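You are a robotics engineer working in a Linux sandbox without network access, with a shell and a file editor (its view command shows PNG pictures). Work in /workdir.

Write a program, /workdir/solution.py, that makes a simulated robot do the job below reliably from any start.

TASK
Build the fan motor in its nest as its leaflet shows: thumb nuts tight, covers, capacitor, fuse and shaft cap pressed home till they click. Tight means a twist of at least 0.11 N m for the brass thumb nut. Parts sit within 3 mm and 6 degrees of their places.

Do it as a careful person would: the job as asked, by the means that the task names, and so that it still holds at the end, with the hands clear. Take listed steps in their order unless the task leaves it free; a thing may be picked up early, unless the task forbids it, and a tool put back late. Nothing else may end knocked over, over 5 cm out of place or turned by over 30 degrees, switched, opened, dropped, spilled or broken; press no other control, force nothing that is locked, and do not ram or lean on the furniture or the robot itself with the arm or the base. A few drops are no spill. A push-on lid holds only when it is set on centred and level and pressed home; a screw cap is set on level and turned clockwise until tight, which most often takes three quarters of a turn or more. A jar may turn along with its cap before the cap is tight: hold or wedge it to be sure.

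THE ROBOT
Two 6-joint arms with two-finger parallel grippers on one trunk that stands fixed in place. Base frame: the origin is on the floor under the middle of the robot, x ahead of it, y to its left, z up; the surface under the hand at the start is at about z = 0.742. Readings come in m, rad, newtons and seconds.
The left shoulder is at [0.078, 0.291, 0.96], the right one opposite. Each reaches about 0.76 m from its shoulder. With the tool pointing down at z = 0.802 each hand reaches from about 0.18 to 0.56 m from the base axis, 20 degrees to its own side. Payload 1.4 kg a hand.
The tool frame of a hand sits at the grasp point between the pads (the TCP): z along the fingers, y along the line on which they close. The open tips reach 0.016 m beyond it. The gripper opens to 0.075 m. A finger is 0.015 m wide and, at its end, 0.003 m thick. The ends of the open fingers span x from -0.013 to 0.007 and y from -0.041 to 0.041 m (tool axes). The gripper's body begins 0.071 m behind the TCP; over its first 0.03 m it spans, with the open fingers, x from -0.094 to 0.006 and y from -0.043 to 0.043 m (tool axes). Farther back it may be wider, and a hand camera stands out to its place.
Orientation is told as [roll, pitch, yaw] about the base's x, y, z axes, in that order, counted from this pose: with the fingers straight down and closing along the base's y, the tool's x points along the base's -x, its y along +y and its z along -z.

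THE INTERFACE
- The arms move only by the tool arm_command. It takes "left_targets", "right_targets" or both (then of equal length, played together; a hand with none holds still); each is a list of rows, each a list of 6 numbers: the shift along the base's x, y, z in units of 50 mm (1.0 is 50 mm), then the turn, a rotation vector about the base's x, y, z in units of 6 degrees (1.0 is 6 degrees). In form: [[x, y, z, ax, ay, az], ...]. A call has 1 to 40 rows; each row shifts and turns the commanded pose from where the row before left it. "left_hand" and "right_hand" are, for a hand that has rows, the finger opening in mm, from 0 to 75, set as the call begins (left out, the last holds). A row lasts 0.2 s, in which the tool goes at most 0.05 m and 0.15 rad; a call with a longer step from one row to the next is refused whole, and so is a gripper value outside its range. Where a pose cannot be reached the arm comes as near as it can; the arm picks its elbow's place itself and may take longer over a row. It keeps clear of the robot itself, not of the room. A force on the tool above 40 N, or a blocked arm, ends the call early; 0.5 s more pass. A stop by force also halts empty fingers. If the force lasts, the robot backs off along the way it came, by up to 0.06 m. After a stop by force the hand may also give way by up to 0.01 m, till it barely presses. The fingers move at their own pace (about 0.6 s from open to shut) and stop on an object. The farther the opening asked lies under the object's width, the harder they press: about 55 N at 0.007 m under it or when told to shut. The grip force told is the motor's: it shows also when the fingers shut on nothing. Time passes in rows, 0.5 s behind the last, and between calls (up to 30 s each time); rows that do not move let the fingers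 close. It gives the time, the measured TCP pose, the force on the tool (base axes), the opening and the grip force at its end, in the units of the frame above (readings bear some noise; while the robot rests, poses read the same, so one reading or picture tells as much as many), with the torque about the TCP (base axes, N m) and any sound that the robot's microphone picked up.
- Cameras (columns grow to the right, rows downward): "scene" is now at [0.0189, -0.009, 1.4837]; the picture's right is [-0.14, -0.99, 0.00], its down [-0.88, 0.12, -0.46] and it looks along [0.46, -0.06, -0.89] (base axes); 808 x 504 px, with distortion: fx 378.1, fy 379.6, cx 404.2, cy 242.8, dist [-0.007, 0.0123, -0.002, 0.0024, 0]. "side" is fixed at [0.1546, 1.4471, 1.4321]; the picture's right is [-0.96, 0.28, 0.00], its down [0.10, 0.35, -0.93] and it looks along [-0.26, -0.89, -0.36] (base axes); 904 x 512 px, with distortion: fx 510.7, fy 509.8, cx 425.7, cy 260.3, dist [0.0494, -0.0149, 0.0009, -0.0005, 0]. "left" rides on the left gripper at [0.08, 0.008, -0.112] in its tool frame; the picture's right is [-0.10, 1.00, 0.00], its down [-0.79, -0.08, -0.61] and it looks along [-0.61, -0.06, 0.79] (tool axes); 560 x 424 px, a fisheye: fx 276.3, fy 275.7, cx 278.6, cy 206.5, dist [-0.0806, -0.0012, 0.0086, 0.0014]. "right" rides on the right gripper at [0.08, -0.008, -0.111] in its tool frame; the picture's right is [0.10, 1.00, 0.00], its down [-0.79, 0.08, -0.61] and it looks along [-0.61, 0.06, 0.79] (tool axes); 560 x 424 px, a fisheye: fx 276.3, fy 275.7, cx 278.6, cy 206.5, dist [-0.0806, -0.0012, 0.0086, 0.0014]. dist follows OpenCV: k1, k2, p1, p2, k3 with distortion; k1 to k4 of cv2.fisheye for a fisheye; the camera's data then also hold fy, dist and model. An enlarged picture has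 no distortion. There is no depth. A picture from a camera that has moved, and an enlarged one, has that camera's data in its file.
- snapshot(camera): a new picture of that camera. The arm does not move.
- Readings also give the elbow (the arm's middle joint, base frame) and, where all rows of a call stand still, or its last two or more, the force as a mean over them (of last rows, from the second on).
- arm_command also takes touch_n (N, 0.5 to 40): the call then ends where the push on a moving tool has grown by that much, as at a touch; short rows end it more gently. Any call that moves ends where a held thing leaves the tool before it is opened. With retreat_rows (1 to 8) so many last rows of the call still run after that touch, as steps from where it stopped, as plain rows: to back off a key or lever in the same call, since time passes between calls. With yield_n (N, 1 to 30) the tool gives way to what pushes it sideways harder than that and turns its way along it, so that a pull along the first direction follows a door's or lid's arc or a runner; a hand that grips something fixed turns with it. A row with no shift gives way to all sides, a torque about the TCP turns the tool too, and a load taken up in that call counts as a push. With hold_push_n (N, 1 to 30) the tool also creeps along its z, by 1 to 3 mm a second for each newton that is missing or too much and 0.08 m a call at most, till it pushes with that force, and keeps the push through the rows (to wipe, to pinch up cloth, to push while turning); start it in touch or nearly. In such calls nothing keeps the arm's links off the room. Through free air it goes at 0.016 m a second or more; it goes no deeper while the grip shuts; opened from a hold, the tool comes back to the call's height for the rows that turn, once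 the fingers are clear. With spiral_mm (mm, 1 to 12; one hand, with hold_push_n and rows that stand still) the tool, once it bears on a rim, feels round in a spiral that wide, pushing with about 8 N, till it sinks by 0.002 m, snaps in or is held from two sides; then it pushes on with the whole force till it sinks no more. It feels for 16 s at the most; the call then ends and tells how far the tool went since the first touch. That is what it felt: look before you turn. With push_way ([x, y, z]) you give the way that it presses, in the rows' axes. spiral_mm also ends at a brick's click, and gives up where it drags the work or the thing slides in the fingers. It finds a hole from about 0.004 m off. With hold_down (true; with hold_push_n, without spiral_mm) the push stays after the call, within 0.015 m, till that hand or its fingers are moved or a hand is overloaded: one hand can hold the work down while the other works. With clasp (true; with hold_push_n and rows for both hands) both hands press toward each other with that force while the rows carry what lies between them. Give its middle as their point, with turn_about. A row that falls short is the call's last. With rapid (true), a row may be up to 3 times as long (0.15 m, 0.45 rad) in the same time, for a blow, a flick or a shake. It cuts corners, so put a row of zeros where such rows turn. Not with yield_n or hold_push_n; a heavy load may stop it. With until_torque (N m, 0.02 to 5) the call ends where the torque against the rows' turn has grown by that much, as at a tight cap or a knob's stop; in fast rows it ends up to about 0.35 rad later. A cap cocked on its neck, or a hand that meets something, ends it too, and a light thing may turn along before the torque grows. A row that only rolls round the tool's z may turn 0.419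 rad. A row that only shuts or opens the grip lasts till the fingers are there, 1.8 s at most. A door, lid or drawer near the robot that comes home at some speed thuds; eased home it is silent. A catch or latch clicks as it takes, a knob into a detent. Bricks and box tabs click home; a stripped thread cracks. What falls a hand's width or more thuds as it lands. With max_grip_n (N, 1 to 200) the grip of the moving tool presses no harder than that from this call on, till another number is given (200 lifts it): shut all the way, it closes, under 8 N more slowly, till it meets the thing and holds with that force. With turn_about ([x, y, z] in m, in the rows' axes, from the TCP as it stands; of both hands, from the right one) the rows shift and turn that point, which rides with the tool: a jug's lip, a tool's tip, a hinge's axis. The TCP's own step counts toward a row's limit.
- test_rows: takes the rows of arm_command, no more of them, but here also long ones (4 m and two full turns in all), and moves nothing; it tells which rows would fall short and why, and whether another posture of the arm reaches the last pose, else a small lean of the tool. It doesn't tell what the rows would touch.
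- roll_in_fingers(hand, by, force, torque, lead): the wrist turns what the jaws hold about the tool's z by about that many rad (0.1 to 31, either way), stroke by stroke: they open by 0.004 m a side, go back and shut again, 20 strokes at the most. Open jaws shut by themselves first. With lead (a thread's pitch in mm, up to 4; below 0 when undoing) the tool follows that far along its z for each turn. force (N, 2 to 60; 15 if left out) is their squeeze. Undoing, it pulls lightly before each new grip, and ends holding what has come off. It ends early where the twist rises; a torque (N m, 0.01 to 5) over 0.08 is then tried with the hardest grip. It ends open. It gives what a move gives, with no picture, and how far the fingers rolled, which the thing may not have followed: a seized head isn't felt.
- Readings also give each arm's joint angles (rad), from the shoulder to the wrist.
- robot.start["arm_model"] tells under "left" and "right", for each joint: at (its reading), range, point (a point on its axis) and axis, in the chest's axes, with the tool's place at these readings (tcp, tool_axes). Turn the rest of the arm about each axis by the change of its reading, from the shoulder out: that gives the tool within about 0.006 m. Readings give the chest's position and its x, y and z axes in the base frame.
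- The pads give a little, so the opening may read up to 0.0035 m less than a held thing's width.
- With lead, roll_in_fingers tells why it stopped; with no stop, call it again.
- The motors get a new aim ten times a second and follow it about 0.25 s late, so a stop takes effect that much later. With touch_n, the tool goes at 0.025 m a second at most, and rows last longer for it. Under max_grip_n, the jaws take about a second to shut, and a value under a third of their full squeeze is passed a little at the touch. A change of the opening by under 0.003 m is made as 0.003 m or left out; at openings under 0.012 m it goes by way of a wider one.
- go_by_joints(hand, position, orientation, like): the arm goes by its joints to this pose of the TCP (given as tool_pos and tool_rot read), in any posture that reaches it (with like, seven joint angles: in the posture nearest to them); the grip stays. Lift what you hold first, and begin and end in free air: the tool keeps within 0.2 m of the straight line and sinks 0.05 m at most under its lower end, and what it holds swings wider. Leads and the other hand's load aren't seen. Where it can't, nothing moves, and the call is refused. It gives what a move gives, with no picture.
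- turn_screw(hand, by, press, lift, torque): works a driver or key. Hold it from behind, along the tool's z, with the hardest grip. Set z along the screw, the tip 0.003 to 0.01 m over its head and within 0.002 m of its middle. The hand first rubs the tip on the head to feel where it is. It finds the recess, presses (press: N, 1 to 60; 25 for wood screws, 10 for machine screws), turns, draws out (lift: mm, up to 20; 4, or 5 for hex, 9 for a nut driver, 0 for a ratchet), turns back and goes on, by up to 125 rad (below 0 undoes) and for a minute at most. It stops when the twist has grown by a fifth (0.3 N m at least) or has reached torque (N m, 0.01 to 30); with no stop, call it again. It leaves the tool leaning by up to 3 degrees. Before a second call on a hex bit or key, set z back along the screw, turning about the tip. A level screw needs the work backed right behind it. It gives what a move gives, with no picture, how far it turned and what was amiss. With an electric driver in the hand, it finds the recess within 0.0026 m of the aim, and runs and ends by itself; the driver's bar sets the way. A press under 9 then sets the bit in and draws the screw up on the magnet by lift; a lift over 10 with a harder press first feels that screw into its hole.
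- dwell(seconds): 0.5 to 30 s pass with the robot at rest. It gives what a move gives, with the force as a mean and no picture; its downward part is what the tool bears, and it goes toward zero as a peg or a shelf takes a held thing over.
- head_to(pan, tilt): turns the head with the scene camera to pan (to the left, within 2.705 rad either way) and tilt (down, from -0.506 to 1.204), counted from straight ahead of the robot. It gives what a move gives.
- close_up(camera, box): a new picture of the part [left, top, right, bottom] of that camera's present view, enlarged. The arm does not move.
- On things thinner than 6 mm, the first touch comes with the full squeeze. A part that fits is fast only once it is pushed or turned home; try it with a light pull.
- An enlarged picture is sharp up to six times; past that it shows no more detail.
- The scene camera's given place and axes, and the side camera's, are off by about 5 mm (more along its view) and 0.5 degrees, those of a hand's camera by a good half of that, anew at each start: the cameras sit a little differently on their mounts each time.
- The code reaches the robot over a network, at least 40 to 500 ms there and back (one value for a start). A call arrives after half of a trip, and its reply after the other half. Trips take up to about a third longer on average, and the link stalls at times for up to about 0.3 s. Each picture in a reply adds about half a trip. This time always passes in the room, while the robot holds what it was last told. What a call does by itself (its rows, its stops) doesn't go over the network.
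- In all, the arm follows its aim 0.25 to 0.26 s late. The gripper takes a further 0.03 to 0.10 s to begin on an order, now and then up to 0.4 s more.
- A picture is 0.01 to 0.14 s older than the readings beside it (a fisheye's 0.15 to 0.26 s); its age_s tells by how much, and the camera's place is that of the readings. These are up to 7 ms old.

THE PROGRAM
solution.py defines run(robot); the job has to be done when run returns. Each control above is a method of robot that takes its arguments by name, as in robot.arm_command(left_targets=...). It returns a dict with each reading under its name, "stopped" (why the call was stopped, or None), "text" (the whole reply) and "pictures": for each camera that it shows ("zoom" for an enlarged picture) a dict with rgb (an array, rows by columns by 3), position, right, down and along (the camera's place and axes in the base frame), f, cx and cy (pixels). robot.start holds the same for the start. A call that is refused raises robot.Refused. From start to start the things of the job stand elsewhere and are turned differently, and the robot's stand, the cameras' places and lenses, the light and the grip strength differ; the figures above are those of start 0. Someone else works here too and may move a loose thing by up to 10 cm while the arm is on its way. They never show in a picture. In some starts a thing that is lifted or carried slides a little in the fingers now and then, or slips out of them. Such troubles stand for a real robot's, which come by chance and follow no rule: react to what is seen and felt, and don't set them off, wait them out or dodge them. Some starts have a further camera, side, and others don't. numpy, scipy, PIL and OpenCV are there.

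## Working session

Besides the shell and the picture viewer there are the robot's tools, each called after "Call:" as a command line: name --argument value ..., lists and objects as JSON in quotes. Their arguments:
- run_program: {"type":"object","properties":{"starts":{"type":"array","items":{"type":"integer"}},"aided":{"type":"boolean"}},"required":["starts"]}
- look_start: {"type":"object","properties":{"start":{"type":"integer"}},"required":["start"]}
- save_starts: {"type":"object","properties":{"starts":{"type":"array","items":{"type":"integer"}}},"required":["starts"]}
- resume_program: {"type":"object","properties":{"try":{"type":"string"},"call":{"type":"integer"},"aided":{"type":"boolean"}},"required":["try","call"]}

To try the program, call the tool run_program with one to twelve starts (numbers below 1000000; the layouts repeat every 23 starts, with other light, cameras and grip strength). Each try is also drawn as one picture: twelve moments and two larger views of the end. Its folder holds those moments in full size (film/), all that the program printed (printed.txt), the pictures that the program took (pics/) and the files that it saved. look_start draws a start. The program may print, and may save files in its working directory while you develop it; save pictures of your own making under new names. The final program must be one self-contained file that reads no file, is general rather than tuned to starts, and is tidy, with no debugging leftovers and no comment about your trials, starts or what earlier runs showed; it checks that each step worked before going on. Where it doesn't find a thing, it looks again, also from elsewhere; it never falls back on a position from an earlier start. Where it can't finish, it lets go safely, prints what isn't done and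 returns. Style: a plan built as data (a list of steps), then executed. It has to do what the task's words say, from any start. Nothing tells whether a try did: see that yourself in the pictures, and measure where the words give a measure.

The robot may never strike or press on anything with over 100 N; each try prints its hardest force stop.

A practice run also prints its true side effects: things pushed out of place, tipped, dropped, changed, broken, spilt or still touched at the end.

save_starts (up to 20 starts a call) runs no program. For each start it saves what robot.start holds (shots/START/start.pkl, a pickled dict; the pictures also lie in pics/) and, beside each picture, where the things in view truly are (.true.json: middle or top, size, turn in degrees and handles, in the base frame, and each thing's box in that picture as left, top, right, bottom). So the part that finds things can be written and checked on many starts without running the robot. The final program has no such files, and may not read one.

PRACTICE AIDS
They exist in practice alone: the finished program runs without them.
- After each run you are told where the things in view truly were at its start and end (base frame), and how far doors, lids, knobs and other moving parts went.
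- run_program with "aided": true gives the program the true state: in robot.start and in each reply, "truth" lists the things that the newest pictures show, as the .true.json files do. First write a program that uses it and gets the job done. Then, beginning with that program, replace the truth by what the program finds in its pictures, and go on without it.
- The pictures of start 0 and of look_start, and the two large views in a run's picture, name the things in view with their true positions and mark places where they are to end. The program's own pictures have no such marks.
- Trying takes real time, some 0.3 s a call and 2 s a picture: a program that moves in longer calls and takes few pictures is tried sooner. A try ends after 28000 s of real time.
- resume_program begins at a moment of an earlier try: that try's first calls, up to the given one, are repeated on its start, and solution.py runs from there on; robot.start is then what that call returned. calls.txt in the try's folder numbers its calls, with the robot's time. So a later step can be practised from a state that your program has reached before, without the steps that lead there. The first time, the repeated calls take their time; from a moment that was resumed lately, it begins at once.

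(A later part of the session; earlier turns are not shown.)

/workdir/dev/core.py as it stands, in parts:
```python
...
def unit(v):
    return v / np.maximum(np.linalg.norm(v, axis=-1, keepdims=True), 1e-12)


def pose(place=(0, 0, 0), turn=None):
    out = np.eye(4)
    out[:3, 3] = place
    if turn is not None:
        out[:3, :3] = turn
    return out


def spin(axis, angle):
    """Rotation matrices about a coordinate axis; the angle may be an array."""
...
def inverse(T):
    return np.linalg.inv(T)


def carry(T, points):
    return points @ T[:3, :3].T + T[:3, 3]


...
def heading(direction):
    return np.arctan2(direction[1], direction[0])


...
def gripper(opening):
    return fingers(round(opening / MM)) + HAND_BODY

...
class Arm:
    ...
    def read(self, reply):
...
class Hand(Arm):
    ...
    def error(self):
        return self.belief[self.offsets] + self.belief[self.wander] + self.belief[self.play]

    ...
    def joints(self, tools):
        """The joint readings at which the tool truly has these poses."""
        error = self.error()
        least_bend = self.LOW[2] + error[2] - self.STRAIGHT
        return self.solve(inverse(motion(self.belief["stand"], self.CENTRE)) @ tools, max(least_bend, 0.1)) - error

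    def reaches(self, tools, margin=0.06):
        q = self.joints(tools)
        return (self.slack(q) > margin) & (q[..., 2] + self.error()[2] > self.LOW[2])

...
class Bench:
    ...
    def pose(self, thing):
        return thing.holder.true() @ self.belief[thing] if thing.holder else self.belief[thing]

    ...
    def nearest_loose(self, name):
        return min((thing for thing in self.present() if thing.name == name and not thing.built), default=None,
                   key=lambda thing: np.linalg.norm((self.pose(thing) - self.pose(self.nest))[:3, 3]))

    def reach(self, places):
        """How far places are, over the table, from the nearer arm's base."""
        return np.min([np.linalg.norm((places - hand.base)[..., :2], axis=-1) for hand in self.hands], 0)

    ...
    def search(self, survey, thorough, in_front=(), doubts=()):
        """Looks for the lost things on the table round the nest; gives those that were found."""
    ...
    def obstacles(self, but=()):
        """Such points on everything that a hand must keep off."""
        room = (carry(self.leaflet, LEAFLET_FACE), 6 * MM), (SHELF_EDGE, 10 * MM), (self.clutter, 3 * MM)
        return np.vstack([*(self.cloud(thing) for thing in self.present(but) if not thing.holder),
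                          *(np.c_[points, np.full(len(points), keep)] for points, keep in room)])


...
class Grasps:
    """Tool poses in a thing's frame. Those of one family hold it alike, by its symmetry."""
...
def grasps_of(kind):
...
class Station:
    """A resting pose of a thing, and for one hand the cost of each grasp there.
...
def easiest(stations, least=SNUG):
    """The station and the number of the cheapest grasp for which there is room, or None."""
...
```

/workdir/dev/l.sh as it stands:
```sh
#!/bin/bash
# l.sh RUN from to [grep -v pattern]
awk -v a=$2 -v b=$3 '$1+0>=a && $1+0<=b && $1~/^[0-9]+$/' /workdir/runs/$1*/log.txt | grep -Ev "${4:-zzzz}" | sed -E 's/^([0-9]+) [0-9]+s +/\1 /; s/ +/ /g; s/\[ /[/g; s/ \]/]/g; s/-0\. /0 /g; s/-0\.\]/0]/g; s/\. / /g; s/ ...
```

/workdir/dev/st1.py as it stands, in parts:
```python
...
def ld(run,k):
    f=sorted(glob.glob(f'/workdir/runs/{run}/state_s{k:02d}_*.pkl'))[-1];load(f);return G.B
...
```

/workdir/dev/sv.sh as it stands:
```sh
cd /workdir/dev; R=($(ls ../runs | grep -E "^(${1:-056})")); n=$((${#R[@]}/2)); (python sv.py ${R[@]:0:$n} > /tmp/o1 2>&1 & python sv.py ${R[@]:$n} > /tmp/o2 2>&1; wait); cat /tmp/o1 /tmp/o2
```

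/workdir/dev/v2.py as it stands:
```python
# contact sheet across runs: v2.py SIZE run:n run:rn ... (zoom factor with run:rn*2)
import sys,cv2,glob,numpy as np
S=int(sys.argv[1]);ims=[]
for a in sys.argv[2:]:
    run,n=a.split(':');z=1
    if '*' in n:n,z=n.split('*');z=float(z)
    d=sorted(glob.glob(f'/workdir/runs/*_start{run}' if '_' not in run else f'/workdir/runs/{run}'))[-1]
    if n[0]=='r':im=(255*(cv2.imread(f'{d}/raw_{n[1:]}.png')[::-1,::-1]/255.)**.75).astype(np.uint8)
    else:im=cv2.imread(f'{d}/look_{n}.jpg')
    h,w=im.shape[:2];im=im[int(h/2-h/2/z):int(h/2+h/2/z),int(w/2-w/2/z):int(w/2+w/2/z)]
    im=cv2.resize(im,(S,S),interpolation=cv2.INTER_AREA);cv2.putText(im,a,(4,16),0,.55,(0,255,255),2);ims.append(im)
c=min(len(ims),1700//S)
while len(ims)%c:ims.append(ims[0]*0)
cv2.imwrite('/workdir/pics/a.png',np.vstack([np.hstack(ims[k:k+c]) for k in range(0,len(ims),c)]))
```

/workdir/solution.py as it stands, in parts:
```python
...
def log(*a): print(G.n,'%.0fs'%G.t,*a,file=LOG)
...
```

```bash
cd /workdir; ls runs/047_start173/state_* | tr '\n' ' '; ls runs/051_start173/state* runs/053_start173/state*; cat src/45_arm.py src/50_hand.py src/65_travel.py
```

```text
runs/047_start173/state_f03_84.pkl runs/047_start173/state_f05_151.pkl runs/047_start173/state_f07_224.pkl runs/047_start173/state_f09_266.pkl runs/047_start173/state_f11_290.pkl runs/047_start173/state_f13_333.pkl runs/047_start173/state_f16_367.pkl runs/047_start173/state_f17_401.pkl runs/047_start173/state_f18_428.pkl runs/047_start173/state_f19_461.pkl runs/047_start173/state_f20_503.pkl runs/047_start173/state_f22_1079.pkl runs/047_start173/state_f24_1216.pkl runs/047_start173/state_f26_1441.pkl runs/047_start173/state_f26_1472.pkl runs/047_start173/state_f26_1501.pkl runs/047_start173/state_f26_1527.pkl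 runs/047_start173/state_s00_0.pkl runs/047_start173/state_s01_6.pkl runs/047_start173/state_s02_18.pkl runs/047_start173/state_s03_30.pkl runs/047_start173/state_s04_114.pkl runs/047_start173/state_s05_114.pkl runs/047_start173/state_s06_172.pkl runs/047_start173/state_s07_186.pkl runs/047_start173/state_s08_253.pkl runs/047_start173/state_s09_253.pkl runs/047_start173/state_s10_280.pkl runs/047_start173/state_s11_280.pkl runs/047_start173/state_s12_309.pkl runs/047_start173/state_s13_323.pkl runs/047_start173/state_s14_355.pkl runs/047_start173/state_s15_355.pkl runs/047_start173/state_s16_355.pkl runs/047_start173/state_s17_386.pkl runs/047_start173/state_s18_418.pkl runs/047_start173/state_s19_450.pkl runs/047_start173/state_s20_487.pkl runs/047_start173/state_s21_536.pkl runs/047_start173/state_s22_1068.pkl runs/047_start173/state_s23_1094.pkl runs/047_start173/state_s24_1203.pkl runs/047_start173/state_s25_1231.pkl runs/047_start173/state_s26_1353.pkl runs/047_start173/state_s27_1544.pkl runs/051_start173/state_s25_1231.pkl
runs/051_start173/state_s26_1361.pkl
runs/051_start173/state_s27_1476.pkl
runs/053_start173/state_s26_1231.pkl
runs/053_start173/state_s27_1309.pkl


# ---------------------------------------------------------------- an arm

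FULL_GRIP, LIGHT_GRIP = 200, 9      # N


class Arm:
    """An arm's joints, from the base to the wrist's roll, and its commands."""

    LINKS = [(2, (0.02, 0, 0)), (1, (0, 0, 0.264)), (1, (0.245, 0, 0.06)), (1, (0.074, 0, 0)),
             (2, (0, 0, 0)), (0, (0.1662, 0, -0.044))]
    TOOL = spin(1, np.pi / 2)
    LOW = np.array([-1.9, -0.7, -1.17, -1.53, -1.53, -2.05])
    HIGH = np.array([1.9, 2.0, 1.47, 1.53, 1.53, 2.05])
    STRAIGHT = -np.arctan2(0.245, 0.06)
    STRETCH = np.array([0, -0.49, 1, -0.51, 0, 0])      # bends the elbow and leaves the tool's direction and height
    STIFFNESS = np.array([80, 80, 80, 10, 10, 10.0])

    def __init__(self, robot, side):
        self.robot, self.side = robot, side
        self.sign = 1 if side == "left" else -1
        self.base = np.array([0.06, 0.3 * self.sign, 0.9604])
        self.rest = np.array([1.35 * self.sign, -0.03, 0.21, 1.39, 0, 0])
        self.sounds, self.most_grip = "", FULL_GRIP
        self.read(robot.start)
        self.aim, self.sent = self.q, self.reading

    def read(self, reply):
        turn = Rotation.from_euler("xyz", reply[self.side + "_tool_rot"]).as_matrix() @ DOWN
        self.reading = pose(reply[self.side + "_tool_pos"], turn)
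        self.q = self.solve(self.reading)
        self.wrench = np.r_[reply[self.side + "_ft_force"], reply[self.side + "_torque"]]
        self.width, self.squeeze = reply[self.side + "_gripper_width"], reply[self.side + "_grasp_force"]
        self.sounds += "".join(line for line in reply.get("text", "").splitlines() if line.startswith("heard"))
        self.reply = reply

    def chain(self, q):
        """The places and axes of the joints, the TCP's place last, and the tool's pose."""
        turn, places, axes = np.eye(3), [np.broadcast_to(self.base, q.shape[:-1] + (3,))], []
        for k, (axis, link) in enumerate(self.LINKS):
            turn = turn @ spin(axis, q[..., k])
            axes.append(turn[..., axis])
            places.append(places[-1] + turn @ link)
        tool = np.broadcast_to(np.eye(4), q.shape[:-1] + (4, 4)).copy()
        tool[..., :3, :3], tool[..., :3, 3] = turn @ self.TOOL, places[-1]
        return np.stack(places, -2), np.stack(axes, -2), tool

    def tool(self, q):
        return self.chain(q)[2]

    def solve(self, tool, least_bend=0.0):
        """The joints for tool poses; out of reach, the elbow comes out as straight as it may be."""
        turn = tool[..., :3, :3] @ self.TOOL.T
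        wrist = tool[..., :3, 3] - turn @ self.LINKS[5][1] - self.base
        yaw = np.arctan2(wrist[..., 1], wrist[..., 0])
        turn = spin(2, -yaw) @ turn
        pitch = np.arctan2(-turn[..., 2, 0], turn[..., 0, 0])
        out = np.hypot(wrist[..., 0], wrist[..., 1]) - 0.02 - 0.074 * np.cos(pitch)
        up = wrist[..., 2] + 0.074 * np.sin(pitch)
        upper, fore = 0.264, np.hypot(0.245, 0.06)
        bend = np.arccos(np.clip((out ** 2 + up ** 2 - upper ** 2 - fore ** 2) / (2 * upper * fore), -1, 1))
        bend = np.maximum(bend, least_bend)
        shoulder = np.arctan2(out, up) - np.arctan2(fore * np.sin(bend), upper + fore * np.cos(bend))
        elbow = bend + self.STRAIGHT
        return np.stack([yaw, shoulder, elbow, pitch - shoulder - elbow, np.arcsin(np.clip(turn[..., 1, 0], -1, 1)),
                         np.arctan2(-turn[..., 1, 2], turn[..., 1, 1])], -1)

    def slack(self, q):
        """How far the joints are from their nearest limit."""
        return np.minimum(q - self.LOW, self.HIGH - q).min(-1)

    def jacobian(self, q, point=(0, 0, 0)):
        places, axes, tool = self.chain(q)
        return np.c_[np.cross(axes, carry(tool, np.array(point)) - places[:-1]), axes].T

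    def forcing(self, q, force, point, torque=(0, 0, 0)):
        """What to add to the joints' aim so that a point of the tool pushes with a force."""
        return self.jacobian(q, point).T @ np.r_[force, torque] / self.STIFFNESS

    def rows(self, aims):
        """Rows of arm_command through these joint aims, with more put in where a step is too long."""
        rows = []
        for aim in aims:
            for count in itertools.count(1):
                poses = np.r_[[self.sent], self.tool(np.linspace(self.aim, aim, count + 1)[1:])]
                shifts = np.diff(poses[:, :3, 3], axis=0)
                turns = vector_of(poses[1:, :3, :3] @ poses[:-1, :3, :3].transpose(0, 2, 1))
                if np.linalg.norm(shifts, axis=1).max() < 0.047 and np.linalg.norm(turns, axis=1).max() < 0.145:
                    break
            rows += np.c_[shifts / 0.05, turns / (6 * DEG)].tolist()
            self.aim, self.sent = aim, poses[-1]
        return rows

    def follow(self, path, opening=None, most_grip=FULL_GRIP):
        """Runs through joint places, a row each at least; returns why it was stopped, if it was."""
        path = path + np.outer(np.maximum(self.LOW[2] + 0.04 - np.array(path)[:, 2], 0), self.STRETCH)
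        rows = self.rows(np.clip(path, self.LOW - [0, 0.3, 0, 0, 0, 0], self.HIGH))
        options = {}
        if opening is not None:
            options[self.side + "_hand"] = float(np.clip(opening / MM, 0, 75))
            if most_grip != self.most_grip:
                options["max_grip_n"] = self.most_grip = most_grip
        for k in range(0, len(rows), 40):
            try:
                self.read(self.robot.arm_command(**{self.side + "_targets": rows[k:k + 40]}, **options))
            except self.robot.Refused as refusal:
                self.aim, self.sent = self.q, self.reading
                self.anchor()
                raise Trouble(f"a move was refused: {refusal}") from refusal
            if stopped := self.reply["stopped"]:
                self.aim, self.sent = self.q, self.reading
                self.anchor()
                return stopped
        return None

    def anchor(self):
        """Commands the aim anew as a whole pose, so that no error of the rows' sum builds up."""
        turn = Rotation.from_matrix(self.sent[:3, :3] @ DOWN).as_euler("xyz")
        with contextlib.suppress(self.robot.Refused):
            self.read(self.robot.go_by_joints(hand=self.side, position=self.sent[:3, 3].tolist(), orientation=turn.tolist(),
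                                              like=self.reply[self.side + "_joint angles"]))


# ---------------------------------------------------------------- a hand: an arm with its errors and its camera

def way_out(tool):
    """The direction in which open fingers come off what lies between them: up, and sideways too if the hand is rolled."""
    closing = tool[:3, 1]
    return unit(UP - closing * closing[2]) if abs(closing[2]) > 0.2 else UP


class Hand(Arm):
    """Moves and looks in the table's true frame, by what is believed of the arm's errors."""

    DRAG = np.array([4, 10, 9.5, 6.5, 6.3, 7]) * 1e-3
    SHAKE = np.array([1.5, 1.5, -1.3, -1.3, 1.1, 1.1, -0.9, -0.9, 0.7, 0.7, -0.5, -0.5, 0, 0, 0])
    PLAY = np.array([2, 2.5, 2.5, 2, 1.2, 1]) * 1e-3
    WANDER = np.array([3, 6, 8, 6, 4, 4]) * 1e-3
    CENTRE = np.array([0.5, 0, TABLE_Z])

    def __init__(self, robot, side, belief):
        super().__init__(robot, side)
        self.belief = belief
        first = robot.start["pictures"][side]
        self.lens = {key: first[key] for key in ("f", "cx", "cy", "dist")}
        self.offsets, self.wander, self.play, self.mount = ((side, n) for n in ("offsets", "wander", "play", "mount"))
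        self.errors = ["stand", self.offsets, self.wander, self.play, self.mount]
        belief.set(self.offsets, np.zeros(6), np.diag(np.array([0.025, 0.025, 0.04, 0.06, 0.04, 0.05]) ** 2))
        belief.set(self.wander, np.zeros(6), np.diag(self.WANDER ** 2))
        belief.set(self.play, np.zeros(6), np.diag(self.PLAY ** 2))
        belief.set(self.mount, inverse(self.reading) @ camera_of(first), spread(3, 0.4))
        self.trim, self.burden = np.zeros(6), None
        self.calibrated = False

    def error(self):
        return self.belief[self.offsets] + self.belief[self.wander] + self.belief[self.play]

    def true(self, q=None):
        """The tool's true pose at these joint readings, or now."""
        return motion(self.belief["stand"], self.CENTRE) @ self.tool((self.q if q is None else q) + self.error())

    def joints(self, tools):
        """The joint readings at which the tool truly has these poses."""
        error = self.error()
        least_bend = self.LOW[2] + error[2] - self.STRAIGHT
        return self.solve(inverse(motion(self.belief["stand"], self.CENTRE)) @ tools, max(least_bend, 0.1)) - error

    def reaches(self, tools, margin=0.06):
        q = self.joints(tools)
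        return (self.slack(q) > margin) & (q[..., 2] + self.error()[2] > self.LOW[2])

    def camera(self):
        return self.true() @ self.belief[self.mount]

    def picture(self, points, margin):
        """An enlarged view of some points and of a margin (m) round them."""
        local = carry(inverse(self.camera()), points)
        angle = np.minimum(np.arctan2(np.linalg.norm(local[:, :2], axis=1), local[:, 2]), 1.2)
        radius = self.lens["f"] * angle * (1 + self.lens["dist"][0] * angle ** 2)
        pixels = np.array([self.lens["cx"], self.lens["cy"]]) + unit(local[:, :2]) * radius[:, None]
        pixels = np.clip(pixels, (70, 10), (490, 330))
        half = np.ptp(pixels, axis=0).max() / 2 + self.lens["f"] * margin / np.linalg.norm(local, axis=1).min()
        half = np.clip(half, 45, 165)
        middle = np.clip((pixels.min(0) + pixels.max(0)) / 2, half, (560 - half, 424 - half))
        box = np.r_[middle - half, middle + half].tolist()
        return View(self.robot.close_up(camera=self.side, box=box)["pictures"]["zoom"], self.camera(), spread((0, 0, 2), 0.7))

    def carrying(self, q):
        return self.forcing(q, UP * self.burden[0], self.burden[1]) if self.burden else 0

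    def gearing(self, q):
        """How the trim acts on the joints. Its third part stretches the arm, by the same length at any bend of the elbow."""
        rates = np.eye(6)
        rates[:, 2] = self.STRETCH / max(np.sin((q[2] - self.STRAIGHT) / 2), 0.1)
        return rates

    def bias(self, q):
        """What the aim must differ from the joints for the arm to carry itself and its load."""
        return self.gearing(q) @ self.trim + self.carrying(q)

    def pressed(self):
        """Whether something pushes the tool aside or holds it up."""
        return np.linalg.norm(self.wrench[:2]) > 5 or self.wrench[2] > 2.5

    def drag(self, q):
        """How far each joint trails its aim, by a friction that grows with the weight of the hand and its load."""
        return self.DRAG + 0.07 * np.abs(self.forcing(q, UP * 7, (-0.044, 0, -0.09)) + self.carrying(q))

    def swing(self, q):
        """A change of aim that just takes every joint through its friction."""
        return (self.drag(q) + 2e-3) * [1, 1, -1, 1, 1, 1]

    def leading(self, path):
        """Aims for a path that run ahead of it by each joint's friction."""
        aims, drag = [], self.drag(self.q)
        lead = self.aim - self.bias(self.q) - self.q
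        for before, q in zip([self.q, *path], path):
            lead = np.clip(np.clip(lead, -drag, drag) + 12 * (q - before), -drag, drag)
            aims.append(q + self.bias(q) + lead)
        return aims

    def send(self, aims, opening=None, most_grip=FULL_GRIP):
        """Runs through joint aims, and lets the belief forget what the move has changed."""
        before, span = self.q, np.ptp(np.r_[[self.q], aims], axis=0)
        stopped = self.follow(aims, opening, most_grip)
        travel = np.maximum(np.abs(self.q - before), span - 2.6 * self.DRAG)
        for name, size, keep in ((self.play, self.PLAY, np.exp(-travel / 0.008)),
                                 (self.wander, self.WANDER, np.full(6, np.exp(-np.linalg.norm(self.q - before) / 1.5)))):
            self.belief.fade(name, keep, size)
        return stopped

    def feel(self, aims):
        """Runs through joint aims in which nothing but a light touch is meant."""
        if "force" in (stopped := self.send(aims) or ""):
            raise Trouble(stopped)

    def move(self, path, opening=None):
        return self.send([q + self.bias(q) for q in path], opening)

    def line(self, goal, step, start=None):
        """Joint places along a straight way of the tool."""
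        start = self.true() if start is None else start
        twist = twist_of(goal @ inverse(start), start[:3, 3])
        count = int(max(np.linalg.norm(twist[:3]) / step, np.linalg.norm(twist[3:]) / 0.1)) + 1
        return self.joints(np.array([motion(twist * (k + 1) / count, start[:3, 3]) @ start for k in range(count)]))

    def settle(self, path, opening=None, shake=SHAKE):
        """Runs a path in free air and ends with fading shakes, which take the joints through their friction."""
        swing = self.swing(path[-1])
        if stopped := self.move([*path, *(path[-1] + np.outer(shake, swing))], opening):
            raise Trouble(stopped)
        if not self.pressed():
            miss = path[-1] - self.q
            share = np.clip(np.abs(miss / swing).max() / 2, 0.3, 0.8)
            self.trim = np.clip(self.trim + share * np.linalg.solve(self.gearing(self.q), miss), -0.016, 0.016)

    def glide(self, *tools):
        """Goes slowly and straight from pose to pose."""
        aims = self.leading(np.vstack([self.line(end, 4 * MM, start) for start, end in zip([None, *tools], tools)]))
        self.feel([*aims, aims[-1]])

    def rise(self, height):
        self.glide(moved(self.true(), UP * height))

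    def withdraw(self, *distances):
        """Draws the fingers off what lies between them, with a halt at each distance."""
        start = self.true()
        for distance in distances:
            self.glide(moved(start, way_out(start) * distance))

    def rub(self, tool, point, force, radius, lead=()):
        """Touches down at a pose and bears on it, shaking and circling ever less, so that a held part feels about."""
        share, swing = np.linspace(0, 1, len(self.SHAKE)), self.swing(self.q)
        circle = spin(2, 16 * share + self.reply["time_s"])[:, :, 0] * radius * np.interp(share, (0, 0.2, 0.85), (0, 1, 0))[:, None]
        path = self.joints(np.array([moved(tool, shift) for shift in circle]))
        self.feel([*self.leading(lead), *(q + self.bias(q) + self.forcing(q, -UP * force * min(1, 4 * part), point) + shake * swing
                                          for q, part, shake in zip(path, share, self.SHAKE))])

    def push(self, tool, point, forces):
        """Aims at a pose and pushes a point of the tool straight down on top of that, a row for each force."""
        q = self.joints(tool)
        return self.move([q + self.forcing(q, -UP * force, point) for force in forces])

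    def home_in(self, point, place, within):
        """Nudges a point of the tool toward a place, till it is within some mm of it along each axis."""
        for _ in range(3):
            miss = place - carry(self.true(), point)
            if np.linalg.norm(miss / within) < MM or np.linalg.norm(self.wrench[:3]) > 5:
                break
            self.nudge(point, miss)

    def nudge(self, point, shift):
        """Shifts a point of the tool a little by shoulder and wrist alone, while friction holds the rest."""
        joints = [1, 3, 4]
        rates = self.jacobian(self.q + self.error(), point)[:3, joints]
        step = np.zeros(6)
        step[joints] = np.linalg.solve(rates.T @ rates + 0.03 ** 2 * np.eye(3), rates.T @ shift)
        way, drag = np.sign(step), self.drag(self.q)
        slack = np.clip(0.9 * drag - (self.aim - self.bias(self.q) - self.q) * way, 0, 2.2 * drag)
        aim = self.aim + (way * slack + step) * (np.abs(step) > 1e-3)
        self.feel([(self.aim + aim) / 2, aim])

    def grip(self, opening, most=FULL_GRIP):
        self.send([self.aim] * (2 if most == FULL_GRIP else 7), opening, most)

    def clicked(self):
        return "snap" in self.sounds or "click" in self.sounds


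# ---------------------------------------------------------------- getting about

def route(bench, hand, goal, opening):
    """Joint places from here to the goal's that keep the hand and its load off everything."""
    solids = gripper(max(opening or 0, hand.width))
    solids += [Hull(carry(bench.belief[thing], thing.kind.corners) / MM) for thing in bench.things if thing.holder is hand]
    obstacles = bench.obstacles()
    ends = [hand.true(), hand.true(goal)]
    room = 0.025 if hand.calibrated else 0.05
    gaps = [clearance(solids, T, obstacles, room) for T in ends]

    def by_way_of(height, back):
        vias = [moved(T, UP * max(height - T[2, 3], 0) + back * unit((hand.base - T[:3, 3]) * [1, 1, 0])) for T in ends]
        knots = [hand.q, *np.clip(hand.joints(np.array(vias)), hand.LOW + 0.05, hand.HIGH - 0.05), goal]
        return np.vstack([np.linspace(a, b, int(np.abs(b - a).max() / 0.01) + 2)[1:] for a, b in zip(knots, knots[1:])])

    def paced(path):
        """The path in steps that are short near its ends, and how far each lies from the ends."""
        tools = hand.true(np.r_[[hand.q], path])
        turns = np.linalg.norm(vector_of(tools[1:, :3, :3] @ tools[:-1, :3, :3].transpose(0, 2, 1)), axis=1)
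        way = np.cumsum(np.maximum(np.linalg.norm(np.diff(tools[:, :3, 3], axis=0), axis=1), 0.3 * turns))
        pace = np.clip(0.008 + 0.4 * np.minimum(way, way[-1] - way), 0, 0.037)
        rows = np.cumsum(np.diff(way, prepend=0) / pace)
        picks = np.searchsorted(rows, np.linspace(0, rows[-1], int(rows[-1]) + 2)[1:]).clip(0, len(path) - 1)
        return path[picks], np.c_[way, way[-1] - way][picks]

    lowest = min(T[2, 3] for T in ends)
    paths = [paced(by_way_of(lowest + rise, back)) for rise in np.arange(0, 0.25, 0.03) for back in (0, 0.04, 0.1)]
    best = np.inf, None
    for path, away in sorted(paths, key=lambda one: len(one[0])):
        harm = 0
        for T, need in zip(hand.true(path), np.minimum((gaps + 0.25 * away).min(1) - 2 * MM, room)):
            harm += max(0, need - clearance(solids, T, obstacles, room)) ** 2
            if harm > best[0]:
                break
        if harm < best[0]:
            best = harm, path
        if harm == 0:
            break
    return best[1]


def free_to_open(bench, hand, tool, opening):
    """Whether the fingers, at a pose, would touch nothing on their way to an opening."""
    swept = [finger for width in np.linspace(hand.width, opening, 5) for finger in gripper(width)[:2]]
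    return abs(opening - hand.width) < 2 * MM or clearance(swept, tool, bench.obstacles(), 0.01) > 6 * MM


def travel(bench, hand, tool, opening=None):
    """Takes the hand through free air to a pose, with the other hand out of the way."""
    if not hand.reaches(tool, -0.03):
        raise Trouble("a place is out of reach")
    for other in bench.hands:
        if other is not hand:
            park(bench, other)
    hand.anchor()
    if opening is not None and not free_to_open(bench, hand, hand.true(), opening):
        path = route(bench, hand, hand.joints(tool), None)
        hand.move(path[:next((k + 2 for k, T in enumerate(hand.true(path)) if free_to_open(bench, hand, T, opening)), None)])
    hand.settle(route(bench, hand, hand.joints(tool), opening), opening)


def park(bench, hand):
    if np.abs(hand.q - hand.rest).max() > 0.1:
        hand.move(route(bench, hand, hand.rest, None))


def vantage(bench, hand, point, distance, swivel, pitch):
    """A free tool pose from which the hand's camera looks at a point, as near as can be to the one described."""
    radial, mount = heading(point - hand.base), hand.belief[hand.mount]
    tries = np.array(list(itertools.product(np.arange(0, 0.2, 0.03), np.arange(-1.2, 1.3, 0.2), np.arange(-0.7, 1.5, 0.1))))
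    tries = tries[np.argsort(np.abs(tries - [0, swivel, pitch]) @ [8, 1, 1])]
    turns = spin(2, radial + tries[:, 1]) @ spin(1, -tries[:, 2]) @ DOWN
    tools = np.tile(np.eye(4), (len(tries), 1, 1))
    tools[:, :3, :3] = turns
    tools[:, :3, 3] = point - turns @ mount[:3, 3] - turns @ mount[:3, 2] * (distance + tries[:, :1])
    obstacles, room = bench.obstacles(), 0.025 if hand.calibrated else 0.055
    for tool in tools[hand.reaches(tools, 0.1)]:
        if clearance(gripper(0.05), tool, obstacles, room) >= room:
            return tool
    raise Trouble("the hand finds no place to look from")


def calibrate(bench, hand):
    """Learns the arm's errors from a few views of the nest."""
    hand.settle([hand.rest], 75 * MM)
    bench.aim_camera(hand)
    for view in ((0.32, 0, 0), (0.27, -0.9, 0.4), (0.27, 0.9, 0.2)):
        travel(bench, hand, vantage(bench, hand, bench.pose(bench.nest)[:3, 3], *view), 50 * MM)
        bench.orient(hand)
        hand.calibrated = True
```

```bash
cd /workdir && cat solution.py | tail -3 >/dev/null; bash dev/l.sh 053_start173 0 1309 'nudge|grip' | head -70; ls runs/053_start173/*.jpg | head -30; python - <<'E'
import cv2,glob
f=sorted(glob.glob('/workdir/runs/053_start173/survey_*.jpg'))[0];im=cv2.imread(f);print(f,im.shape);cv2.imwrite('/workdir/pics/a.png',im[100:800,300:1300])
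E
```

```text
1231 ==== STEP 26 set the nut in
1233 l travel.settle 28 tcp [518.2 207.3 839.5] F [0.8 -0.1 -0.3] w31.3 g0 
1235 l travel.park 21 tcp [115.4 509.1 1010] F [0.5 -0.5 -0.3] w31.3 g0 
1237 r travel.settle 37 tcp [445.2 -129.6 842.6] F [-0.5 -0.2 0.5] w27.6 g0 
1240 r travel.settle 26 tcp [598.5 -165.5 834.8] F [-0.7 -0.3 -0.3] w27.6 g0 
1241 PLAN nut None
1241 PLAN nut None
1241 PLAN nut None
1241 PLAN stand right pitch 52>52 final True cost 5.1 open 66 goal at [-41.7 -137.6 0] tilt [0 0] yaw 80.8
1243 r travel.settle 24 tcp [667.1 -129.9 852.2] F [0.1 0.8 0.7] w66.7 g0 
1244 see stand ok sup 0.80 n320 d [3 1.1 -0.4] [0.3 -0.5 0] at [151.5 79.7 -0.1] tilt [-0.1 -0.4] yaw 80.8
1245 r descend.glide 18 tcp [703.2 -118.1 807.5] F [1.8 -0.3 -0.3] w66.7 g0 
1246 see stand ok sup 0.71 n498 d [0.5 2.6 2.9] [-0.1 0.1 0.1] at [151.1 80.5 -0.1] tilt [0 -0.2] yaw 80.8
1247 r descend.glide 4 tcp [703.3 -116.4 801.8] F [-2 -0.3 0.8] w66.7 g0 
1248 r descend.glide 6 tcp [703.3 -115.5 787.8] F [1.1 0.7 0.5] w66.7 g0 
1252 r take.settle 20 at [152.6 79.8 33.8] tilt [-0.1 -0.2] yaw 80.8 F [-1.3 -0.1 -0.2] w50.8 g58 
1253 see stand ok sup 0.66 n428 d [0.9 0.5 2.1] [-0.2 -0.2 0] at [153 80.7 35.9] tilt [-0.4 -0.3] yaw 80.8
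1255 r travel.settle 35 at [-41.8 -134.9 22.7] tilt [0.4 -0.4] yaw 81.2 F [-0.2 -0.4 -1.2] w50.8 g59 
1256 see stand ok sup 0.70 n437 d [0.3 0.1 -0.1] [0 0 0] at [-41.6 -134.6 22.6] tilt [0.3 -0.3] yaw 81.2
1257 r set_aside.rub 23 at [-41.9 -138.1 -1.9] tilt [0 0.4] yaw 80.8 F [-0.3 -0.8 -1.2] w50.8 g59 
1258 r set_aside.let_go 2 tcp [410.9 -133.3 780.9] F [-0.6 -0.1 0.4] w50.8 g59 
1260 r withdraw.glide 10 tcp [411 -133.6 818.6] F [-0.3 0.3 -0.9] w65.7 g0 
1260 PLAN nut None
1260 PLAN nut None
1260 PLAN nut None
1260 PLAN nut None
1260 PLAN nut right pitch 45>45 final True cost 16.2 open 26 goal at [-154.9 -138 -0.8] tilt [-0.1 0.2] yaw 105.2
1262 r travel.settle 32 tcp [735.9 -165.7 823.5] F [-1 -0.8 0] w26.7 g0 
1263 see nut ok sup 0.84 n129 d [2.4 3.3 1.6] [0 -0.2 0.1] at [232.3 108.9 -0.8] tilt [0.1 0.3] yaw 45.2
1264 r approach.settle 16 tcp [740.6 -162.9 829.1] F [1.2 0.9 0.1] w26.7 g0 
1265 see nut ok sup 0.87 n128 d [0.8 -1.7 -0.1] [0 0 -0.1] at [232.7 108.8 -0.8] tilt [0.1 0.3] yaw 45.2
1266 r approach.settle 16 tcp [738.1 -164 822.1] F [1.3 1.1 -0.6] w26.7 g0 
1267 see nut ok sup 0.85 n134 d [0.5 -0.5 0.1] [0 0 0] at [232.9 108.8 -0.8] tilt [0.1 0.3] yaw 45.2
1268 r descend.glide 15 tcp [752.8 -144.6 783.7] F [-2.8 -1.1 0.3] w26.7 g0 
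1269 see nut ok sup 0.77 n192 d [0.9 -0.8 2.7] [0 -0.2 -0.1] at [233.1 108.7 -0.8] tilt [0.1 0.3] yaw 45.2
1270 r descend.glide 4 tcp [757.1 -146.8 779.9] F [-3.1 -0.3 1.2] w26.7 g0 
1273 r descend.glide 5 tcp [769.3 -154 772.6] F [-3.7 -0.3 2.4] w26.7 g0 
1276 see nut ok sup 0.77 n222 d [-2.9 0.2 8.2] [0 -0.4 0.2] at [232.1 106.9 -0.8] tilt [0.1 0.4] yaw 45.3
1276 MISS [4.3 -3.7 -1.4] [201 1565 -1079 37 216 -1130] [-3 26 -13 -1 9 -5]
1278 r take.let_go 2 tcp [773.2 -153.7 763.6] F [1.3 0.6 0.4] w10.9 g12 
1280 r withdraw.glide 10 tcp [750.2 -139.8 786.3] F [2.1 -0.3 -0.6] w18.6 g0 
1280 PRINT Trouble: the fingers did not close on the nut
1281 r clear_hands.park 32 tcp [97.2 -518.9 993.8] F [0.7 -0.2 -0.4] w18.6 g0 
1285 SURVEY lost []
1285 PLAN nut None
1285 PLAN nut None
1285 PLAN nut None
1285 PLAN nut None
1285 PLAN nut right pitch 45>45 final True cost 16.4 open 26 goal at [-112.3 -166.1 -0.8] tilt [-0.4 0.1] yaw 125.3
1288 r travel.settle 46 tcp [734.6 -149.2 841.9] F [0.9 0.5 -0.6] w26.7 g0 
1289 see nut ok sup 0.85 n104 d [8.6 -3.2 2.7] [0.3 -1.1 -0.2] at [233.4 107.3 -0.8] tilt [0 0.3] yaw 45.3
1290 r approach.settle 16 tcp [735.5 -151.3 840.8] F [-1.2 -0.4 -0.4] w26.7 g0 
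1291 see nut ok sup 0.85 n115 d [2.8 0.1 -1.7] [0.1 -0.2 0] at [233.6 107.7 -0.8] tilt [0 0.2] yaw 45.3
1292 r descend.glide 19 tcp [758 -167.7 785.4] F [0.7 0.4 0.2] w26.7 g0 
1293 see nut ok sup 0.83 n185 d [3.9 0.1 3.5] [0.2 -0.4 0.1] at [233.8 108.2 -0.8] tilt [0 0.2] yaw 45.4
1294 r descend.glide 4 tcp [761.6 -164.7 780.7] F [-3.8 -0.3 1.2] w26.7 g0 
1297 r descend.glide 6 tcp [771.4 -155.8 773.6] F [-1.9 -0.5 0.9] w26.7 g0 
1300 see nut ok sup 0.73 n215 d [-0.9 0.2 7.2] [0 -0.4 -0.3] at [233.4 107.6 -0.8] tilt [0.1 0.3] yaw 45.4
1300 MISS [2.5 2.2 -2] [216 1595 -1154 111 -352 1210] [2 26 24 39 11 -1]
1302 r take.let_go 2 tcp [770.1 -156 763.5] F [-1.4 -1.1 -0.3] w10.9 g20 
1304 r withdraw.glide 10 tcp [751 -173 790.4] F [3 1.3 -1.8] w18.9 g0 
1304 PRINT Trouble: the fingers did not close on the nut
1305 r clear_hands.park 34 tcp [93.9 -516.4 995.9] F [0.7 -0.4 0.5] w18.9 g0 
1309 SURVEY lost []
runs/053_start173/look_1244.jpg
runs/053_start173/look_1246.jpg
runs/053_start173/look_1253.jpg
runs/053_start173/look_1256.jpg
runs/053_start173/look_1263.jpg
runs/053_start173/look_1265.jpg
runs/053_start173/look_1267.jpg
runs/053_start173/look_1269.jpg
runs/053_start173/look_1275.jpg
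runs/053_start173/look_1276.jpg
runs/053_start173/look_1289.jpg
runs/053_start173/look_1291.jpg
runs/053_start173/look_1293.jpg
runs/053_start173/look_1299.jpg
runs/053_start173/look_1300.jpg
runs/053_start173/survey_1285.jpg
runs/053_start173/survey_1309.jpg
/workdir/runs/053_start173/survey_1285.jpg (993, 1591, 3)
```

View /workdir/pics/a.png

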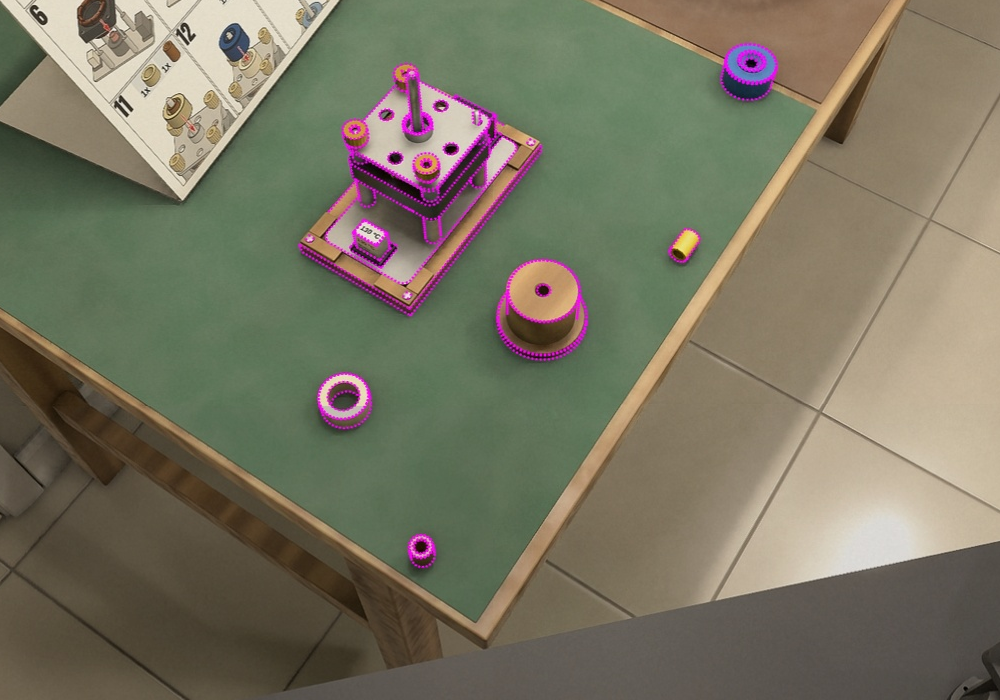

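```bash
cd /workdir && python dev/v2.py 500 053_start173:1263 053_start173:1269 053_start173:1276; cd dev; cat > k1.py <<'E'
from st1 import *
B=ld('053_start173',27);nut=B.nearest_loose('nut');cup=B.nearest_loose('blue cover');h=B.hands[1]
P=B.pose(nut)[:3,3];print(P*1e3,B.reach(P),'leaflet local',carry(inverse(B.leaflet),P)*1e3,'err',h.error()*1e3,'stand home',B.stand.home*1e3)
way=unit((h.base-P)*[1,1,0]);ob=B.obstacles([nut,cup])
for up in(3,6,8):
  for short in(0,3,5,7,9):
    T=pose(np.r_[(P+way*short*MM)[:2],TABLE_Z+up*MM],spin(2,heading(-way)))
    o=[]
    for rough in(False,True):
        g=grasps_of(cup.kind);g=Grasps(g.tools,g.family,g.width,g.cost,rough)
        f=easiest([Station(h,cup.kind,T,g,.02,0,ob)])
        if f:
            s,k=f;t=s.tools[k];o.append('cost %.1f pitch %.0f q %s tips %s'%(s.cost[k],np.arctan2(-t[2,0],-t[2,2])/DEG,(h.joints(t)*1e3).round(),carry(inverse(T)@t,FINGERTIPS).ravel()*1e3))
        else:o.append(None)
    print(up,short,o)
E
python k1.py
```

```text
[ 787.8 -152.6  741.2] 0.7426312287815475 leaflet local [144.1 -90.4  -0.8] err [ 36.3 -15.2  27.5 -56.2 -25.1   9.9] stand home [ 710.6 -113.2  741.9]
3 0 [None, None]
3 3 [None, None]
3 5 [None, None]
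3 7 [None, None]
3 9 [None, None]
6 0 [None, None]
6 3 [None, None]
6 5 [None, None]
6 7 [None, None]
6 9 [None, None]
8 0 [None, None]
8 3 [None, None]
8 5 [None, None]
8 7 [None, None]
8 9 [None, None]
```

View /workdir/pics/a.png

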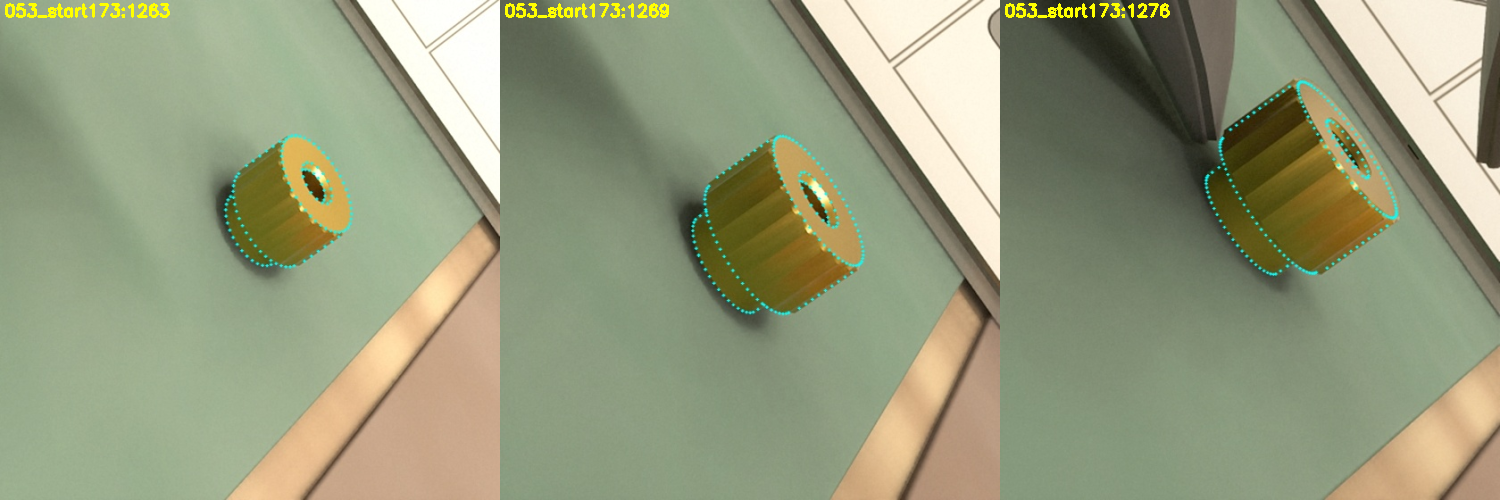

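```bash
cd /workdir/dev; cat > k2.py <<'E'
from st1 import *
B=ld('053_start173',27);nut=B.nearest_loose('nut');h=B.hands[1]
P=B.pose(nut)[:3,3];way=unit((h.base-P)*[1,1,0])
cs=np.vstack([s.corners for s in gripper(.042)])
for z in(4,14,20,25,30,35,40,50,60):
    best=None
    for pitch in range(30,90,1):
        turn=spin(2,heading(-way))@spin(1,-pitch*DEG)@DOWN;tip=FINGERTIPS.mean(0)
        for s in np.arange(-40,60,1.):
            t=pose(np.r_[(P+way*s*MM)[:2],TABLE_Z+z*MM]-turn@tip,turn)
            if h.reaches(t,.03) and carry(t,cs)[:,2].min()>TABLE_Z+.001:
                if not best or s<best[0]:best=s,pitch
                break
    print('tip middle at',z,'short by',best)
E
python k2.py
```

```text
tip middle at 4 short by None
tip middle at 14 short by (np.float64(29.0), 57)
tip middle at 20 short by (np.float64(23.0), 59)
tip middle at 25 short by (np.float64(18.0), 61)
tip middle at 30 short by (np.float64(12.0), 63)
tip middle at 35 short by (np.float64(9.0), 64)
tip middle at 40 short by (np.float64(4.0), 66)
tip middle at 50 short by (np.float64(-3.0), 69)
tip middle at 60 short by (np.float64(-11.0), 73)
```

```bash
cd /workdir; python - <<'E'
import glob,re
for f in sorted(glob.glob('runs/0[3-5]*/log.txt')):
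    if int(f[5:8])<38:continue
    L=open(f).read().split('\n');out=[]
    for i,l in enumerate(L):
        m=re.search(r'PLAN (.*) (left|right) pitch (\S+)>(\S+) final True cost (\S+)',l)
        if m and 'None' in L[i-1] and 'None' in L[i-2] and m[1]!='stand' and m[1] in L[i-1]:
            nxt=next((x for x in L[i+1:] if 'PLAN' in x or 'Trouble' in x or 'set_aside.let_go' in x or 'OTHERWISE' in x),'')
            out.append('%s %s %s'%(m[1][:5],m[5],'ok' if 'let_go' in nxt else 'other' if 'OTHER' in nxt else 'FAIL' if 'fingers' in nxt else nxt[-30:]))
    if out:print(f[5:17],'L%d'%(int(f.split('start')[1].split('/')[0])%23),out)
E
cat src/00_head.py | sed -n 1,40p
```

```text
038_start123 L8 ['capac 2.1 ok', 'shaft 9.9 FAIL', 'shaft 10.2 ok']
038_start127 L12 ['nut 11.2 e: the nut is not where it was', 'nut 11.2 e: the nut is not where it was', 'nut 17.0 FAIL']
038_start129 L14 ['shaft 8.0 other', 'shaft 9.0 ok']
038_start131 L16 ['shaft 5.7 FAIL']
038_start134 L19 ['fuse 3.2 ok']
040_start140 L2 ['shaft 12.4 other', 'shaft 12.1 ok']
040_start146 L8 ['capac 2.3 ok', 'shaft 9.7 FAIL', 'shaft 10.6 ok']
040_start154 L16 ['shaft 7.1 ok']
040_start155 L17 ['nut 6.6 ok']
040_start157 L19 ['fuse 3.4 FAIL', 'fuse 3.4 FAIL', 'fuse 3.4 FAIL', 'fuse 3.4 FAIL', 'fuse 3.4 FAIL']
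040_start158 L20 ['capac 1.8 other', 'capac 8.6 FAIL', 'capac 8.1 FAIL', 'capac 8.5 ok']
040_start159 L21 ['space 12.6 FAIL', 'space 10.5 ok']
043_start157 L19 ['fuse 4.8 FAIL', 'fuse 13.0 FAIL', 'fuse 13.7 FAIL']
045_start157 L19 ['fuse 4.8 FAIL', 'fuse 12.9 FAIL', 'fuse 13.5 FAIL']
047_start161 L0 ['nut 3.2 ok']
047_start163 L2 ['shaft 14.1 ok']
047_start173 L12 ['nut 15.3 FAIL', 'nut 16.2 ok']
047_start175 L14 ['shaft 8.1 ok']
047_start180 L19 ['fuse 4.5 ok', 'capac 10.0  capacitor is not where it was']
047_start182 L21 ['space 18.8 FAIL', 'space 9.8 FAIL', 'space 12.2 FAIL', 'space 14.9 FAIL', 'space 12.8 FAIL']
051_start173 L12 ['nut 16.2 FAIL', 'nut 16.8 FAIL', 'nut 17.1 FAIL', 'nut 17.9 FAIL']
053_start173 L12 ['nut 16.2 FAIL', 'nut 16.4 FAIL']
056_start192 L8 ['capac 2.3 ok', 'shaft 9.0 ok']
056_start200 L16 ['shaft 8.8 ok']
056_start203 L19 ['fuse 4.9 ok']
056_start205 L21 ['shaft 6.6 d pose is now the measured one']
"""Builds the fan motor in its nest, step by step as the leaflet shows.

Every thing is a small set of solids whose edges are fitted to enlarged pictures. The head camera
maps the table, the hand cameras guide each grasp and each fit, and every fit also corrects a model
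of the arm's own errors. Parts are set by position, pressed by force, and checked by eye.
"""
import contextlib
import functools
import itertools
from dataclasses import dataclass

import cv2
import numpy as np
from scipy.spatial import ConvexHull, cKDTree
from scipy.spatial.transform import Rotation

MM = 1e-3
DEG = np.pi / 180
UP = np.array([0.0, 0.0, 1.0])
DOWN = np.diag([-1.0, 1, -1])
TABLE_Z = 0.742


class Trouble(Exception):
    """A step did not work out."""


@contextlib.contextmanager
def tolerated():
    """Reports a trouble and goes on."""
    try:
        yield
    except Trouble as trouble:
        print("Trouble:", trouble)


# ---------------------------------------------------------------- poses

def unit(v):
    return v / np.maximum(np.linalg.norm(v, axis=-1, keepdims=True), 1e-12)
```

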